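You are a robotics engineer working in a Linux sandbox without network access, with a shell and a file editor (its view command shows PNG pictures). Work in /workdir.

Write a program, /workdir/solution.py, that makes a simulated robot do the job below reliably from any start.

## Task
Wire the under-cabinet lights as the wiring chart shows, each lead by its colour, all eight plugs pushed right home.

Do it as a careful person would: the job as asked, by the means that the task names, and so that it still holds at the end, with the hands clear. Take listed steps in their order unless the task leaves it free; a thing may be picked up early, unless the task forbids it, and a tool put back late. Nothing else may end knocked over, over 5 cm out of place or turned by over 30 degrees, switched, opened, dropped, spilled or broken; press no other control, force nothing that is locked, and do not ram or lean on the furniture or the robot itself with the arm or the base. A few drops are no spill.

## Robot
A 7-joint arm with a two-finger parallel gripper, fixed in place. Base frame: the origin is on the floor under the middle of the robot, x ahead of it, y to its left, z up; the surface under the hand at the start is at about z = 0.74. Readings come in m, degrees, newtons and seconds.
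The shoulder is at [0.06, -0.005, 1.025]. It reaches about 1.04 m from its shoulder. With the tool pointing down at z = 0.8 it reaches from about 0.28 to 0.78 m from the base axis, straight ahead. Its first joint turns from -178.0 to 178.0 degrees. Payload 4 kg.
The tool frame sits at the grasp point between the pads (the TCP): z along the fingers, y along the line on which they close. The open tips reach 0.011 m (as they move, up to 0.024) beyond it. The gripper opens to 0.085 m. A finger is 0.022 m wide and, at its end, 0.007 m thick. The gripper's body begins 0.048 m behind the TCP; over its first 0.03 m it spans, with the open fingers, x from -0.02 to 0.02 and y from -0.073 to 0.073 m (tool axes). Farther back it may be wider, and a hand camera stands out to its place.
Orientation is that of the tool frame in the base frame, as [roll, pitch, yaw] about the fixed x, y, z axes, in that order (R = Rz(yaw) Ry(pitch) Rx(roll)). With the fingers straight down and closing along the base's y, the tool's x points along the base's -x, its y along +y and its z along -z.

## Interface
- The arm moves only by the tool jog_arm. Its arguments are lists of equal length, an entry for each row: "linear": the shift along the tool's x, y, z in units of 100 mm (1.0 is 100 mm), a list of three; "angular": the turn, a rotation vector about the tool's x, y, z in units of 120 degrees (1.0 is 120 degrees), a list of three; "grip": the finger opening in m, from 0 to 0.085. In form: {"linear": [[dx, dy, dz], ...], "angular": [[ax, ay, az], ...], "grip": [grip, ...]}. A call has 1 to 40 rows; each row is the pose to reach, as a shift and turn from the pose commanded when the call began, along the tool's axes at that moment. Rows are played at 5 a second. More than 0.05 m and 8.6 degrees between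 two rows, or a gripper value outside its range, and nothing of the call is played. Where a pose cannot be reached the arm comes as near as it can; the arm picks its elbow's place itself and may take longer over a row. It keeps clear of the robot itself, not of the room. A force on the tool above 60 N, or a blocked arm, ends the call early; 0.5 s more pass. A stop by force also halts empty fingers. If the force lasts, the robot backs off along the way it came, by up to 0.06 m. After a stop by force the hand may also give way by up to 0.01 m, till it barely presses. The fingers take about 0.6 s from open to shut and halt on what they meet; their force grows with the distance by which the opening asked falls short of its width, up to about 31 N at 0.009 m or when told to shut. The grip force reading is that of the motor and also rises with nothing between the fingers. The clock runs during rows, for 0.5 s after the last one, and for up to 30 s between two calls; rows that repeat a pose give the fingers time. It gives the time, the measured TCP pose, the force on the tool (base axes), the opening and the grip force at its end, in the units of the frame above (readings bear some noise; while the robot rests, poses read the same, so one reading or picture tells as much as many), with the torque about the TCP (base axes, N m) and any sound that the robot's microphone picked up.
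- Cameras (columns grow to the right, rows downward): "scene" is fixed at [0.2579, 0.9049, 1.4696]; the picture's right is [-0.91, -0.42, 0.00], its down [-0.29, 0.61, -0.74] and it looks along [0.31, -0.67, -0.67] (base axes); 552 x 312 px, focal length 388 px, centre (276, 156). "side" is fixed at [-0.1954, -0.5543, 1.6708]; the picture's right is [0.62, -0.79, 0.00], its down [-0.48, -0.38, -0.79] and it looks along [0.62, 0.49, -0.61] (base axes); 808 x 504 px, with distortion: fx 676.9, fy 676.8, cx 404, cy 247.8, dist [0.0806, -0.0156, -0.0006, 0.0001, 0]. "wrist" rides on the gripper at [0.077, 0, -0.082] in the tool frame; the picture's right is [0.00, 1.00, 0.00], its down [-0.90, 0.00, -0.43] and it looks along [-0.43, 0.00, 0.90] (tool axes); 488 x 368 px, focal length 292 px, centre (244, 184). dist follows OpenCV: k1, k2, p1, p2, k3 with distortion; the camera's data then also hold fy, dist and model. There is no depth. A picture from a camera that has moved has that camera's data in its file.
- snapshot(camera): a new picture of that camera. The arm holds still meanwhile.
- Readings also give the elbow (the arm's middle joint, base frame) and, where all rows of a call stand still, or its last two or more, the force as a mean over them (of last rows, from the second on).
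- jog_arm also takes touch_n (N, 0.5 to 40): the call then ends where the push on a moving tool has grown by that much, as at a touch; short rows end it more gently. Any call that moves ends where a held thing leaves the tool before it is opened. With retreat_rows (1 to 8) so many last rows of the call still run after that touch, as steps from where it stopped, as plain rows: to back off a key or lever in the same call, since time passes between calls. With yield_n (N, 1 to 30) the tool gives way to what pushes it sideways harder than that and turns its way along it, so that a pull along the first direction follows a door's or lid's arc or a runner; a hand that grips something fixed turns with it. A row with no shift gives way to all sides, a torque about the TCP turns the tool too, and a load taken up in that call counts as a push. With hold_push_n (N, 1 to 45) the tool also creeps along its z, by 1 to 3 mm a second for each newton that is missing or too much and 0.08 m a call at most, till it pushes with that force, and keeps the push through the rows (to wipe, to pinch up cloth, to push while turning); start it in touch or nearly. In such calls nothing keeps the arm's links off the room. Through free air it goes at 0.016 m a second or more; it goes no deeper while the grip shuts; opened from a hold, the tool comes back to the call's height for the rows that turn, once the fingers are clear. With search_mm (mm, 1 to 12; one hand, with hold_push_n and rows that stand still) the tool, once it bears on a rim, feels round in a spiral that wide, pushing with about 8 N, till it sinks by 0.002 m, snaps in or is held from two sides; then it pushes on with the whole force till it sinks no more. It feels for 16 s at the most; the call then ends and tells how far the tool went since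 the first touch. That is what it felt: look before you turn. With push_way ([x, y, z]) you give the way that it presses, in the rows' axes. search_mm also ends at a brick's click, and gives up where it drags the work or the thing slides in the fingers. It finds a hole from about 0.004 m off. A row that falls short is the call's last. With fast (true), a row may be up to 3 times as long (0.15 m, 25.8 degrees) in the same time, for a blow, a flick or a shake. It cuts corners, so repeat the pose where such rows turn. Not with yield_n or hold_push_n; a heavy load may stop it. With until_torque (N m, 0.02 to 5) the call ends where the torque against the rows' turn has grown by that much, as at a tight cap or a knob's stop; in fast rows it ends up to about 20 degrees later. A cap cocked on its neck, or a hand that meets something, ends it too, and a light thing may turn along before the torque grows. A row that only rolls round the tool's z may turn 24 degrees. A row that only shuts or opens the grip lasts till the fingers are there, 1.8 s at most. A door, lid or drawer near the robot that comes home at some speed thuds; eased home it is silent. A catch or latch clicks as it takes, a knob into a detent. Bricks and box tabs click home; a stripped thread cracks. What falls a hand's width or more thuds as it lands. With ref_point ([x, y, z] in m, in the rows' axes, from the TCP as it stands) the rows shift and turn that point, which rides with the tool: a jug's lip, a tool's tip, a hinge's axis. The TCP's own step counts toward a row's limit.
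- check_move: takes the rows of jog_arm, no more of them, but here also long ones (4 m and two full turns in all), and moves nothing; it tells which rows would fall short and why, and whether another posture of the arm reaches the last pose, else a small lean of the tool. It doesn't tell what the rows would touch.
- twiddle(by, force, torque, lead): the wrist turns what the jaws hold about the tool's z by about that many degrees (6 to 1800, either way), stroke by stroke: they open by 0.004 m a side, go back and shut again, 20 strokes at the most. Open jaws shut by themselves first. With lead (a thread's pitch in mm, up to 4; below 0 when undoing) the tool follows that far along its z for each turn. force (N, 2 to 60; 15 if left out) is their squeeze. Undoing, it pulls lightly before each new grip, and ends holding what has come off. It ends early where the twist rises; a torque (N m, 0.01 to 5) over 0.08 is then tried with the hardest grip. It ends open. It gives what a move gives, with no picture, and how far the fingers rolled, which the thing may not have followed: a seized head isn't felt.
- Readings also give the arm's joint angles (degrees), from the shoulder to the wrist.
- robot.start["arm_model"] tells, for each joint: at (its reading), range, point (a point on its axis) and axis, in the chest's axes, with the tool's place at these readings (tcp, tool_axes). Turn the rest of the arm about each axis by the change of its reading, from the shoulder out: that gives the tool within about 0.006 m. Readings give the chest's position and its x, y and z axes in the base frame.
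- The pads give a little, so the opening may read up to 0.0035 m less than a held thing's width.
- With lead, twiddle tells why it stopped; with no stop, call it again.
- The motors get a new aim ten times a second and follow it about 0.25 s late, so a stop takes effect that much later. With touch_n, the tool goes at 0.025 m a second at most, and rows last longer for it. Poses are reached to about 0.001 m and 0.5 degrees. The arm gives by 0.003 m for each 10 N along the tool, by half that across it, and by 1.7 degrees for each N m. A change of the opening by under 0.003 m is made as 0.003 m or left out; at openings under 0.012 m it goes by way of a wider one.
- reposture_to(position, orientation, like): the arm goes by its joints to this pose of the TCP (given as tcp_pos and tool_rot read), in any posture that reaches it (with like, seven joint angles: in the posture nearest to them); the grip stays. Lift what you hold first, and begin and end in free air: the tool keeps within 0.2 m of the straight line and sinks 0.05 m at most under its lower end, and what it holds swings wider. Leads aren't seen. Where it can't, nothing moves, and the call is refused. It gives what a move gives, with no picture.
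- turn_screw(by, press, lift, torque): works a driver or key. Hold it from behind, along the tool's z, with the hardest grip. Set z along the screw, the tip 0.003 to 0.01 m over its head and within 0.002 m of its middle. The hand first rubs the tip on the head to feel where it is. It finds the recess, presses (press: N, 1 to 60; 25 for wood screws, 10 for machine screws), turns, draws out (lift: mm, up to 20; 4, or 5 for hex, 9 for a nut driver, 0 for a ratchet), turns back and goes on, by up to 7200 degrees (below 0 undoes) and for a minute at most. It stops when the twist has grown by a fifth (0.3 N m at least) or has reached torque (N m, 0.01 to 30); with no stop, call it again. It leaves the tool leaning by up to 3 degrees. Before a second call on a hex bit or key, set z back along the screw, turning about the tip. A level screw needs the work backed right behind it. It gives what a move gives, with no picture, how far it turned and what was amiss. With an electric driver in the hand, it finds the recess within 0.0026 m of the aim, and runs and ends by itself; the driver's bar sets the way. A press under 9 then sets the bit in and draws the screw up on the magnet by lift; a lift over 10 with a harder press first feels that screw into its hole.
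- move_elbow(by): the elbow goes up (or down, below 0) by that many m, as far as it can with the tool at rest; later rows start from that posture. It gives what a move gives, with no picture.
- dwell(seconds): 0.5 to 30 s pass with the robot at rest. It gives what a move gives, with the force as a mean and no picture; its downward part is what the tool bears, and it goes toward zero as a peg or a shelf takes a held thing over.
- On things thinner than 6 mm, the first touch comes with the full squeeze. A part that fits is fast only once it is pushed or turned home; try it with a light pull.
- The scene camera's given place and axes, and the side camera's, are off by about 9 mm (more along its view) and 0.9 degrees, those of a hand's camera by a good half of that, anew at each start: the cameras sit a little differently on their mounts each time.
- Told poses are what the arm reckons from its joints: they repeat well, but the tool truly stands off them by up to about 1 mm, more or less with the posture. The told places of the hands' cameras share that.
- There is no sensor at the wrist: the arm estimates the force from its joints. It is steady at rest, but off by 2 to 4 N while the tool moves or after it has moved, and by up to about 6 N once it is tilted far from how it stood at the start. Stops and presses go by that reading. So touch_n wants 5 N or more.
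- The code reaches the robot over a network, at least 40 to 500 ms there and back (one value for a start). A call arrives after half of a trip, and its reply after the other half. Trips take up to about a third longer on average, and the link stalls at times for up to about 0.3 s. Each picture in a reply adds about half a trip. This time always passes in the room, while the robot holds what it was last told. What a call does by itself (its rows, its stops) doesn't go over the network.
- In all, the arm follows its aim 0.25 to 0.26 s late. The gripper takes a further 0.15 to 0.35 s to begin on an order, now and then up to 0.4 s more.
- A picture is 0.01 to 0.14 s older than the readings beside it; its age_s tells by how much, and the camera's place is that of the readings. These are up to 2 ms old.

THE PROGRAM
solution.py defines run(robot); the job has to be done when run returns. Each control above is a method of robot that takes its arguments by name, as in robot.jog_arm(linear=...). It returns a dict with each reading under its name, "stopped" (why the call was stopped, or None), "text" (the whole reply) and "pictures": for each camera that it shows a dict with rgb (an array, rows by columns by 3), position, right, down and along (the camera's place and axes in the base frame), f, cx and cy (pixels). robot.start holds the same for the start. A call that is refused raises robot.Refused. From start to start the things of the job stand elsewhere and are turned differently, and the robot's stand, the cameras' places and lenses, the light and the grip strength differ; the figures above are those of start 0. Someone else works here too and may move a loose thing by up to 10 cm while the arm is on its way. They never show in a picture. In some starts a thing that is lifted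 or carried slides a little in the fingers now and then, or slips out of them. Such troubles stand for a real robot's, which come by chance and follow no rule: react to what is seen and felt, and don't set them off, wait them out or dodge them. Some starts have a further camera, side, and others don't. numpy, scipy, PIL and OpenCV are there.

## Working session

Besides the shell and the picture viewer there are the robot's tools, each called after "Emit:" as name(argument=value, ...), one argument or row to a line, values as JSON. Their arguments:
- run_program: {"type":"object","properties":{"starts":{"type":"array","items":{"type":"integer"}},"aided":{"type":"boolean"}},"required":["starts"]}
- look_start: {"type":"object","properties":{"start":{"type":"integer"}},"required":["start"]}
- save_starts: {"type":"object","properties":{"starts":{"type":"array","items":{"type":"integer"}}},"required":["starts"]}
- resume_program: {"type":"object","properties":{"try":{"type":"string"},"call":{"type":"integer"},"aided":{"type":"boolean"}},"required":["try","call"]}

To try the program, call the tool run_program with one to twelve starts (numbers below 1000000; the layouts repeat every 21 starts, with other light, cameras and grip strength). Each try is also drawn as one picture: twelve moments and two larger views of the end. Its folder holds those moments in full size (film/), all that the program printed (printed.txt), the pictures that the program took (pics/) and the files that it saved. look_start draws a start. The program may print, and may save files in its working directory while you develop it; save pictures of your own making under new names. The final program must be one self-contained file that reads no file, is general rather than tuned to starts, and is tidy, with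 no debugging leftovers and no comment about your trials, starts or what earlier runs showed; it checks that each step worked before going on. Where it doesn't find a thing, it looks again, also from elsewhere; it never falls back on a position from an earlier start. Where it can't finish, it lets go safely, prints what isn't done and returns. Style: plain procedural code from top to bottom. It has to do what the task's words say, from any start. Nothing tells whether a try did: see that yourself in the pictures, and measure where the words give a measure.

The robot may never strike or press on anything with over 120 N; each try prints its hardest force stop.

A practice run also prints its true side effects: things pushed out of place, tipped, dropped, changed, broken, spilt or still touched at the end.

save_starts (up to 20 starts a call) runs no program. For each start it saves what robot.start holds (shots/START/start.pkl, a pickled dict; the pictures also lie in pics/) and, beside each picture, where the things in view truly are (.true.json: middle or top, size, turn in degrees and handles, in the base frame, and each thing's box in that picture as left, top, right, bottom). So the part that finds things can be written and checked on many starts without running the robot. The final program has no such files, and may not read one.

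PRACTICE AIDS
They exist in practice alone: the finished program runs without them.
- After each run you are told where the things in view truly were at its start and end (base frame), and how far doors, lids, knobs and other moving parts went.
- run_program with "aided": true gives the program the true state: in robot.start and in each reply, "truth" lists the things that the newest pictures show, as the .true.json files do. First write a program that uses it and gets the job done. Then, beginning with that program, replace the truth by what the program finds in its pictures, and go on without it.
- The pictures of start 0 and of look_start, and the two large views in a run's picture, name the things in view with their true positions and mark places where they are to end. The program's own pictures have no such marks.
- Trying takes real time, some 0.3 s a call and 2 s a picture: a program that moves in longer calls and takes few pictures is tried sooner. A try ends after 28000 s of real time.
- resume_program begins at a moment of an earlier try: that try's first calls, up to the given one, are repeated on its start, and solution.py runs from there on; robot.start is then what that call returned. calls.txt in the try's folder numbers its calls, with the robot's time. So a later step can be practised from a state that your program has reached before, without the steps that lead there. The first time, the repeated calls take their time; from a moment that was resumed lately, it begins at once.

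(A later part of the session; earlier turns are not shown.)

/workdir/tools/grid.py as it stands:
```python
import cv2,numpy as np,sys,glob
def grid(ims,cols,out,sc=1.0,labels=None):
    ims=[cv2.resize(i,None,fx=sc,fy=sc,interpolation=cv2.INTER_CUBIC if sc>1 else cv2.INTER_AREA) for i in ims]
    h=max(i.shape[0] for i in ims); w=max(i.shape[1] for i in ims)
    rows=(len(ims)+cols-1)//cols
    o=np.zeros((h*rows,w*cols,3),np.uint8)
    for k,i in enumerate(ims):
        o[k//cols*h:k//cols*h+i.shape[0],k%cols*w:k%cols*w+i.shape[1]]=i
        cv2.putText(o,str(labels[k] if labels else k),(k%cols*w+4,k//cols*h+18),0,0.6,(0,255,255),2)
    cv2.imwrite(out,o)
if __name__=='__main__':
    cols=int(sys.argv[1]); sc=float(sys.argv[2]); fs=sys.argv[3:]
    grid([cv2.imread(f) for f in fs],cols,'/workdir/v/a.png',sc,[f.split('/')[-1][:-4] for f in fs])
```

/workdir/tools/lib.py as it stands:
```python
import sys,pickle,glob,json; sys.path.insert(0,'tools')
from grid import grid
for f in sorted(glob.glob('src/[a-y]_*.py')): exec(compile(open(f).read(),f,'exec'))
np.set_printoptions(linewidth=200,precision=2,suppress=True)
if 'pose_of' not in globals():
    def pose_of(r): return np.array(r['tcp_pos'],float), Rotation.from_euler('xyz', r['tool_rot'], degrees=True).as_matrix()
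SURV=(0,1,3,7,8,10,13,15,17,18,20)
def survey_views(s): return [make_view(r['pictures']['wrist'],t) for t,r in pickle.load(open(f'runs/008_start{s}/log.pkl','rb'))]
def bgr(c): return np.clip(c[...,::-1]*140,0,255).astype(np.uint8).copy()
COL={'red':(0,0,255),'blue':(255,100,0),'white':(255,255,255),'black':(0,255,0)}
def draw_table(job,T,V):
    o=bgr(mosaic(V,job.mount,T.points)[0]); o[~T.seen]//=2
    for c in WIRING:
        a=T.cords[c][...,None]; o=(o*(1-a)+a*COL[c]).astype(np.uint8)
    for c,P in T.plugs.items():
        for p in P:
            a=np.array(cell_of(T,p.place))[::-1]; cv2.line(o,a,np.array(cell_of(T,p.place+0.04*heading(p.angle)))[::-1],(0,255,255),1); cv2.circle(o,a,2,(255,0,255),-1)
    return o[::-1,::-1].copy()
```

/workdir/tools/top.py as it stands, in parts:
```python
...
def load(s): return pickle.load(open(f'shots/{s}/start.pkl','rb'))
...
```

View /workdir/v/a.png

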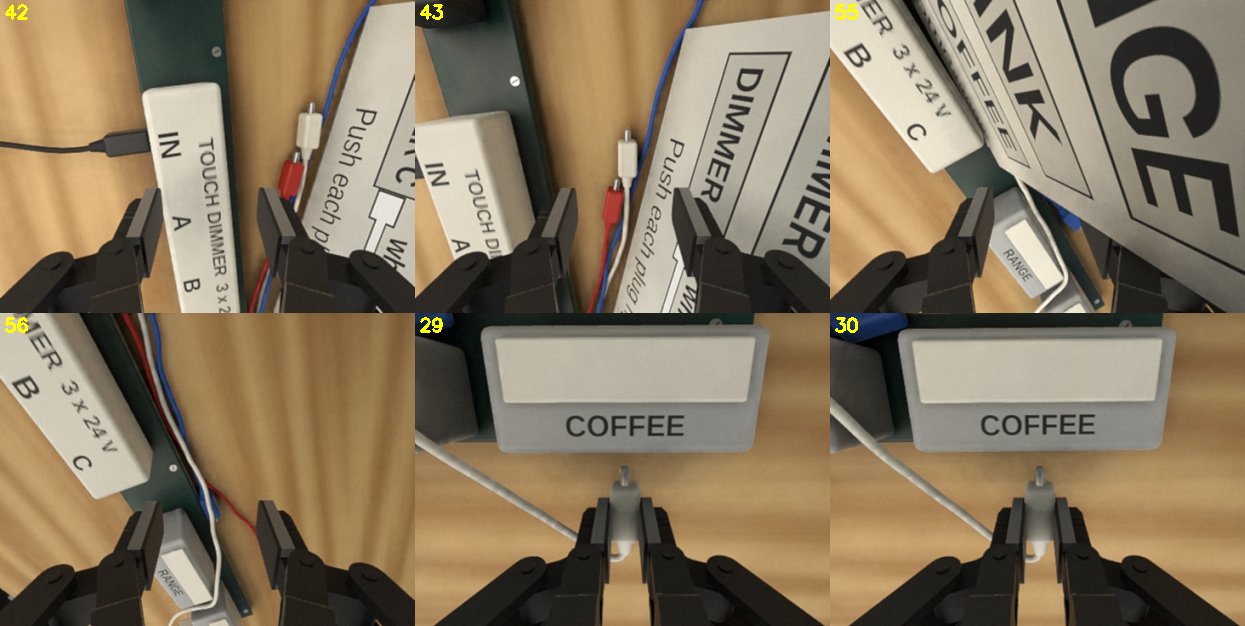

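View /workdir/runs/010_start7/film.png

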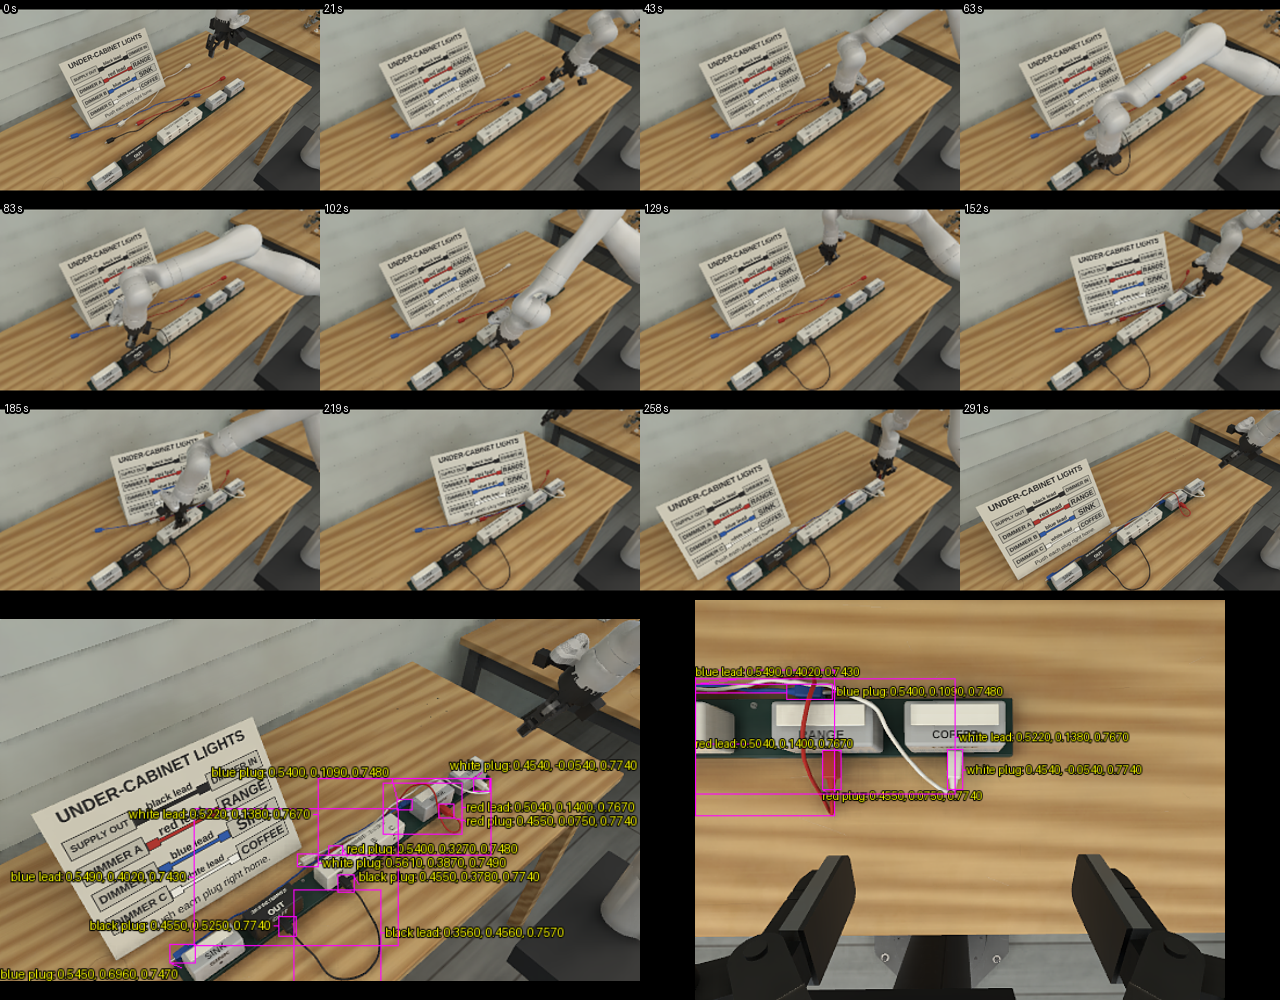

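```bash
cd /workdir
cat tools/t2.py | head -30; python3 - <<'E'
import sys; sys.path.insert(0,'tools')
from lib import *
for s in (3,7):
    L=pickle.load(open(f'runs/008_start{s}/log.pkl','rb')); print(s,len(L),[np.round(t['tcp_pos'],2).tolist() for t,r in L])
E
ls shots/7/pics; cat shots/7/pics/*scene.true.json | head -c 1500
```

```text
exec(open('tools/lib.py').read())
import time
def truth(s):
    th={}
    for c in ['scene','side','wrist']:
        for t in json.load(open(f'shots/{s%21}/pics/000_{c}.true.json'))['things']:
            if 'plug' in t['name']: th[(t['name'].split()[0],tuple(t['centre']))]=t
    return sorted(th)
ims=[]
for s in SURV:
    V=survey_views(s); m,S,n=measure_rail(V[:12],*find_board(V[:3])); job=SimpleNamespace(mount=m,sockets=S,home=[],chart=None); job.face,job.middle,_=np.mean(list(S.values()),0)
    t=time.time(); T=map_table(job,V[:3]); t=time.time()-t
    out=[]
    for c,P in T.plugs.items():
        for p in P:
            d=min([p.place-np.array(q) for n,q in truth(s) if n==c],key=np.linalg.norm); out.append(f'{c[:3]} {p.fit:.2f} {np.linalg.norm(d[:2])*1000:.0f}')
        if len(P)==2:
            w=trace_cord(T,c,P[0].place,P[1].place); out.append('['+' '.join(f'{k[:3]}{(T.cords[k][w]*(1-T.cords[c][w])).sum():.0f}' for k in WIRING if k!=c)+f' hid{(~T.seen[w]).sum()}]')
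    print(s,' '.join(out),round(t,1),job.chart and (job.chart.foot[:2],round(job.chart.half,3)))
    ims.append(draw_table(job,T,V[:3]))
grid([i[30:260] for i in ims],3,'v/a.png',0.9)
3 15 [[0.57, 0.5, 0.99], [0.57, 0.2, 0.99], [0.57, -0.1, 0.99], [0.5, 0.07, 0.91], [0.43, -0.23, 0.89], [0.45, -0.03, 0.89], [0.46, 0.15, 0.89], [0.46, 0.3, 0.89], [0.46, 0.45, 0.89], [0.46, 0.6, 0.89], [0.38, 0.22, 0.87], [0.44, 0.3, 0.91], [0.39, 0.2, 0.8], [0.39, 0.2, 0.8], [0.39, 0.2, 0.76]]
7 15 [[0.56, 0.5, 0.99], [0.56, 0.2, 0.99], [0.57, -0.1, 0.99], [0.5, 0.07, 0.91], [0.42, -0.23, 0.89], [0.45, -0.03, 0.89], [0.46, 0.15, 0.89], [0.46, 0.3, 0.89], [0.46, 0.45, 0.89], [0.46, 0.6, 0.89], [0.38, 0.22, 0.87], [0.44, 0.3, 0.91], [0.39, 0.2, 0.8], [0.39, 0.2, 0.8], [0.39, 0.2, 0.76]]
000_scene.json
000_scene.png
000_scene.true.json
000_side.json
000_side.png
000_side.true.json
000_wrist.json
000_wrist.png
000_wrist.true.json
{"time_s": 0.0, "things": [{"name": "black lead", "centre": [0.609, 0.365, 0.743], "corners": [[0.632, 0.534, 0.747], [0.632, 0.534, 0.747], [0.586, 0.197, 0.747], [0.586, 0.197, 0.747]], "top_z": 0.748, "box": [200, 165, 314, 222]}, {"name": "black plug", "centre": [0.635, 0.556, 0.747], "size": [0.015, 0.015, 0.05], "yaw": -103.0, "tilt": 90, "foot_top_z": [0.74, 0.755], "box": [181, 220, 200, 232]}, {"name": "black plug", "centre": [0.583, 0.174, 0.747], "size": [0.015, 0.015, 0.05], "yaw": -128.0, "tilt": 90, "foot_top_z": [0.74, 0.755], "box": [314, 157, 328, 167]}, {"name": "red lead", "centre": [0.61, 0.155, 0.743], "corners": [[0.629, 0.384, 0.747], [0.629, 0.384, 0.747], [0.591, -0.074, 0.747], [0.591, -0.074, 0.747]], "top_z": 0.748, "box": [250, 121, 379, 191]}, {"name": "red plug", "centre": [0.631, 0.407, 0.747], "size": [0.015, 0.015, 0.05], "yaw": -145.0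, "tilt": 90, "foot_top_z": [0.74, 0.755], "box": [233, 189, 251, 201]}, {"name": "red plug", "centre": [0.589, -0.097, 0.747], "size": [0.015, 0.015, 0.05], "yaw": 140.0, "tilt": 90, "foot_top_z": [0.74, 0.755], "box": [378, 114, 390, 123]}, {"name": "blue lead", "centre": [0.679, 0.373, 0.743], "corners": [[0.743, 0.635, 0.747], [0.743, 0.635, 0.747], [0.597, 0.117, 0.748], [0.597, 0.117, 0.748]], "top_z": 0.748, "box": [139, 149, 332, 215]}, {"name": "blue plug", "centre": [0.75, 0.657, 0.747], "size": [0.015, 0.015, 0.05], "yaw": 98.0, "tilt": 90, "foot_top_z": [0.74, 0.755], "box": [118, 213, 140, 223]}, {"
```

```bash
cd /workdir; python3 - <<'E'
import sys; sys.path.insert(0,'tools')
from lib import *
ims=[]
for s in (3,7):
    L=pickle.load(open(f'runs/008_start{s}/log.pkl','rb'))
    for i in (0,1): ims.append(L[i][1]['pictures']['wrist']['rgb'][:,:,::-1].copy())
grid(ims,2,'v/a.png',1.4)
E
```

```text
(no output)
```

View /workdir/v/a.png

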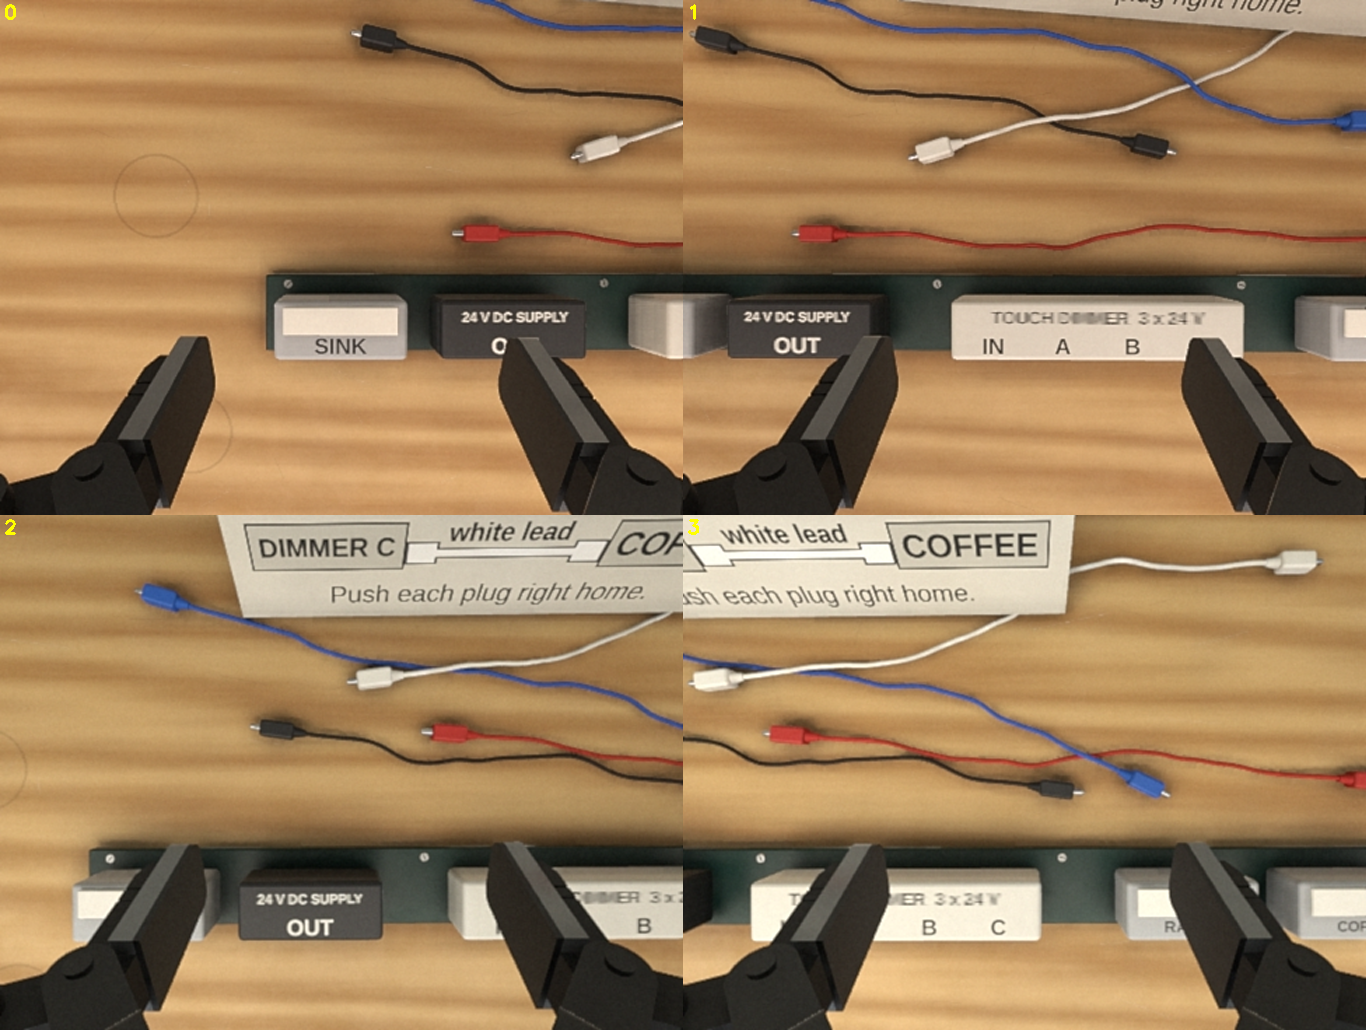

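```bash
cd /workdir; cp -r src exp/src_v1; python3 - <<'E'
import pickle,numpy as np,glob
for s in range(21):
    d=pickle.load(open(f'shots/{s}/start.pkl','rb'))
    print(s,{k:np.round(p['position'],2).tolist() for k,p in d['pictures'].items() if k!='wrist'},np.round(d['chest position'],3).tolist(),np.round(d['joint angles']).tolist())
m=d['arm_model']; print(m)
E
```

```text
0 {'scene': [0.26, 0.9, 1.47], 'side': [-0.2, -0.55, 1.67]} [0.0, 0.0, 1.025] [4.0, 13.0, 32.0, 82.0, -7.0, 87.0, -153.0]
1 {'scene': [0.09, -0.54, 1.88], 'side': [-0.01, 0.84, 1.41]} [0.0, -0.0, 1.025] [56.0, 11.0, -0.0, 88.0, 0.0, 82.0, 124.0]
2 {'scene': [0.25, -0.52, 1.45], 'side': [0.15, 0.87, 1.57]} [-0.0, -0.0, 1.025] [16.0, 28.0, 43.0, 78.0, -19.0, 81.0, -154.0]
3 {'scene': [0.19, -0.46, 1.53], 'side': [0.43, 0.82, 1.53]} [-0.0, 0.0, 1.025] [-35.0, 23.0, -64.0, 86.0, 21.0, 84.0, 151.0]
4 {'scene': [0.33, 0.85, 1.48], 'side': [-0.26, 1.2, 1.95]} [-0.0, 0.0, 1.025] [-23.0, 26.0, -61.0, 83.0, 23.0, 84.0, 142.0]
5 {'scene': [-0.07, 1.03, 1.8], 'side': [0.04, -0.52, 1.44]} [0.0, -0.0, 1.025] [-4.0, 28.0, 39.0, 75.0, -17.0, 83.0, -138.0]
6 {'scene': [0.02, -0.35, 1.47], 'side': [0.09, 0.96, 1.47]} [-0.0, -0.0, 1.025] [25.0, 14.0, -13.0, 79.0, 3.0, 88.0, 142.0]
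7 {'scene': [0.06, 0.77, 1.58], 'side': [-0.38, 1.24, 1.98]} [0.0, 0.0, 1.025] [-25.0, 37.0, -59.0, 78.0, 32.0, 82.0, 147.0]
8 {'scene': [0.27, -0.29, 1.66], 'side': [0.09, 1.1, 1.82]} [0.0, -0.0, 1.025] [73.0, 17.0, 0.0, 78.0, -0.0, 84.0, 108.0]
9 {'scene': [-0.08, 1.01, 1.81], 'side': [0.14, -0.35, 1.58]} [-0.0, 0.0, 1.025] [-0.0, 14.0, -37.0, 94.0, 9.0, 74.0, 142.0]
10 {'scene': [0.29, -0.37, 1.69], 'side': [0.08, 0.62, 1.69]} [0.0, -0.0, 1.025] [14.0, 17.0, -24.0, 79.0, 7.0, 85.0, 143.0]
11 {'scene': [0.21, 0.79, 1.56], 'side': [0.24, -0.45, 1.56]} [-0.0, -0.0, 1.025] [68.0, 15.0, -1.0, 83.0, 0.0, 82.0, 111.0]
12 {'scene': [0.11, 0.92, 1.44], 'side': [0.03, -0.37, 1.48]} [0.0, 0.0, 1.025] [10.0, 28.0, 37.0, 81.0, -17.0, 77.0, -153.0]
13 {'scene': [0.1, 0.7, 1.68], 'side': [-0.21, 1.03, 2.27]} [-0.0, 0.0, 1.025] [4.0, 29.0, 42.0, 77.0, -19.0, 80.0, -143.0]
14 {'scene': [-0.17, 1.03, 1.63], 'side': [0.16, -0.44, 1.44]} [-0.0, -0.0, 1.025] [52.0, 10.0, -3.0, 84.0, 1.0, 86.0, 125.0]
15 {'scene': [0.26, -0.56, 1.51], 'side': [0.28, 0.81, 1.51]} [-0.0, 0.0, 1.025] [52.0, 14.0, 7.0, 78.0, -2.0, 88.0, 134.0]
16 {'scene': [0.18, 0.61, 1.66], 'side': [-0.15, 1.01, 2.21]} [-0.0, 0.0, 1.025] [-18.0, 19.0, -54.0, 86.0, 15.0, 83.0, 143.0]
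17 {'scene': [0.28, -0.4, 1.65], 'side': [-0.29, -0.65, 1.55]} [0.0, 0.0, 1.025] [26.0, 28.0, -14.0, 78.0, 7.0, 76.0, 140.0]
18 {'scene': [0.03, -0.38, 1.47], 'side': [0.06, 1.16, 1.71]} [-0.0, -0.0, 1.025] [61.0, 17.0, 2.0, 80.0, -1.0, 83.0, 121.0]
19 {'scene': [0.01, -0.45, 1.9], 'side': [0.07, 0.96, 1.9]} [-0.0, 0.0, 1.025] [55.0, 3.0, -0.0, 90.0, 0.0, 86.0, 125.0]
20 {'scene': [0.18, 0.76, 1.46], 'side': [-0.11, 1.29, 1.91]} [0.0, 0.0, 1.025] [12.0, 22.0, 49.0, 86.0, -16.0, 80.0, -142.0]
{'at': [11.78, 21.55, 49.09, 86.42, -16.39, 79.55, -141.72], 'range': [[-175.0, 175.0], [-126.0, 126.0], [-175.0, 175.0], [2.0, 145.0], [-175.0, 175.0], [-117.0, 117.0], [-175.0, 175.0]], 'point': [[0.06, 0.0, -0.1284], [0.0611, -0.0053, 0.0], [0.138, 0.0043, 0.1957], [0.2172, 0.0251, 0.3896], [0.3816, -0.097, 0.3499], [0.4634, -0.1614, 0.3306], [0.4634, -0.1612, 0.1632]], 'axis': [[0.0, 0.0, 1.0], [-0.2042, 0.9789, 0.0], [-0.3595, -0.075, -0.9301], [0.5543, 0.7847, -0.2775], [-0.7717, 0.6095, 0.1819], [0.6198, 0.7848, -0.0001], [0.0005, -0.0003, 1.0]], 'slides': [False, False, False, False, False, False, False], 'tcp': [0.4634, -0.1612, 0.0211], 'tool_axes': [[-1.0, 0.0003, 0.0005], [0.0003, 1.0, 0.0003], [-0.0005, 0.0003, -1.0]]}
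```

```bash
cd /workdir; ls exp/src_v1; python3 - <<'E'
import sys; sys.path.insert(0,'tools')
from lib import *
ims=[]
for s in (4,20,13,16):
    d=pickle.load(open(f'shots/{s}/start.pkl','rb')); p=d['pictures']['side']; q=np.array(d['pictures']['scene']['position'])-p['position']
    u=np.array([q@p['right'],q@p['down']])/(q@p['along'])*p['f']+[p['cx'],p['cy']]
    im=np.array(p['rgb'])[:,:,::-1].copy(); print(s,u,im.shape); cv2.circle(im,tuple(int(v) for v in u),25,(0,0,255),1); ims.append(cv2.resize(im,(640,400)))
grid(ims,2,'v/a.png',1)
E
```

```text
a_head.py
b_arm.py
c_camera.py
d_leads.py
e_plan.py
f_hands.py
g_run.py
z_dev.py
4 [223.52 193.9 ] (504, 808, 3)
20 [435.49 237.15] (504, 808, 3)
13 [428.24 250.26] (504, 808, 3)
16 [427.06 186.95] (504, 808, 3)
```

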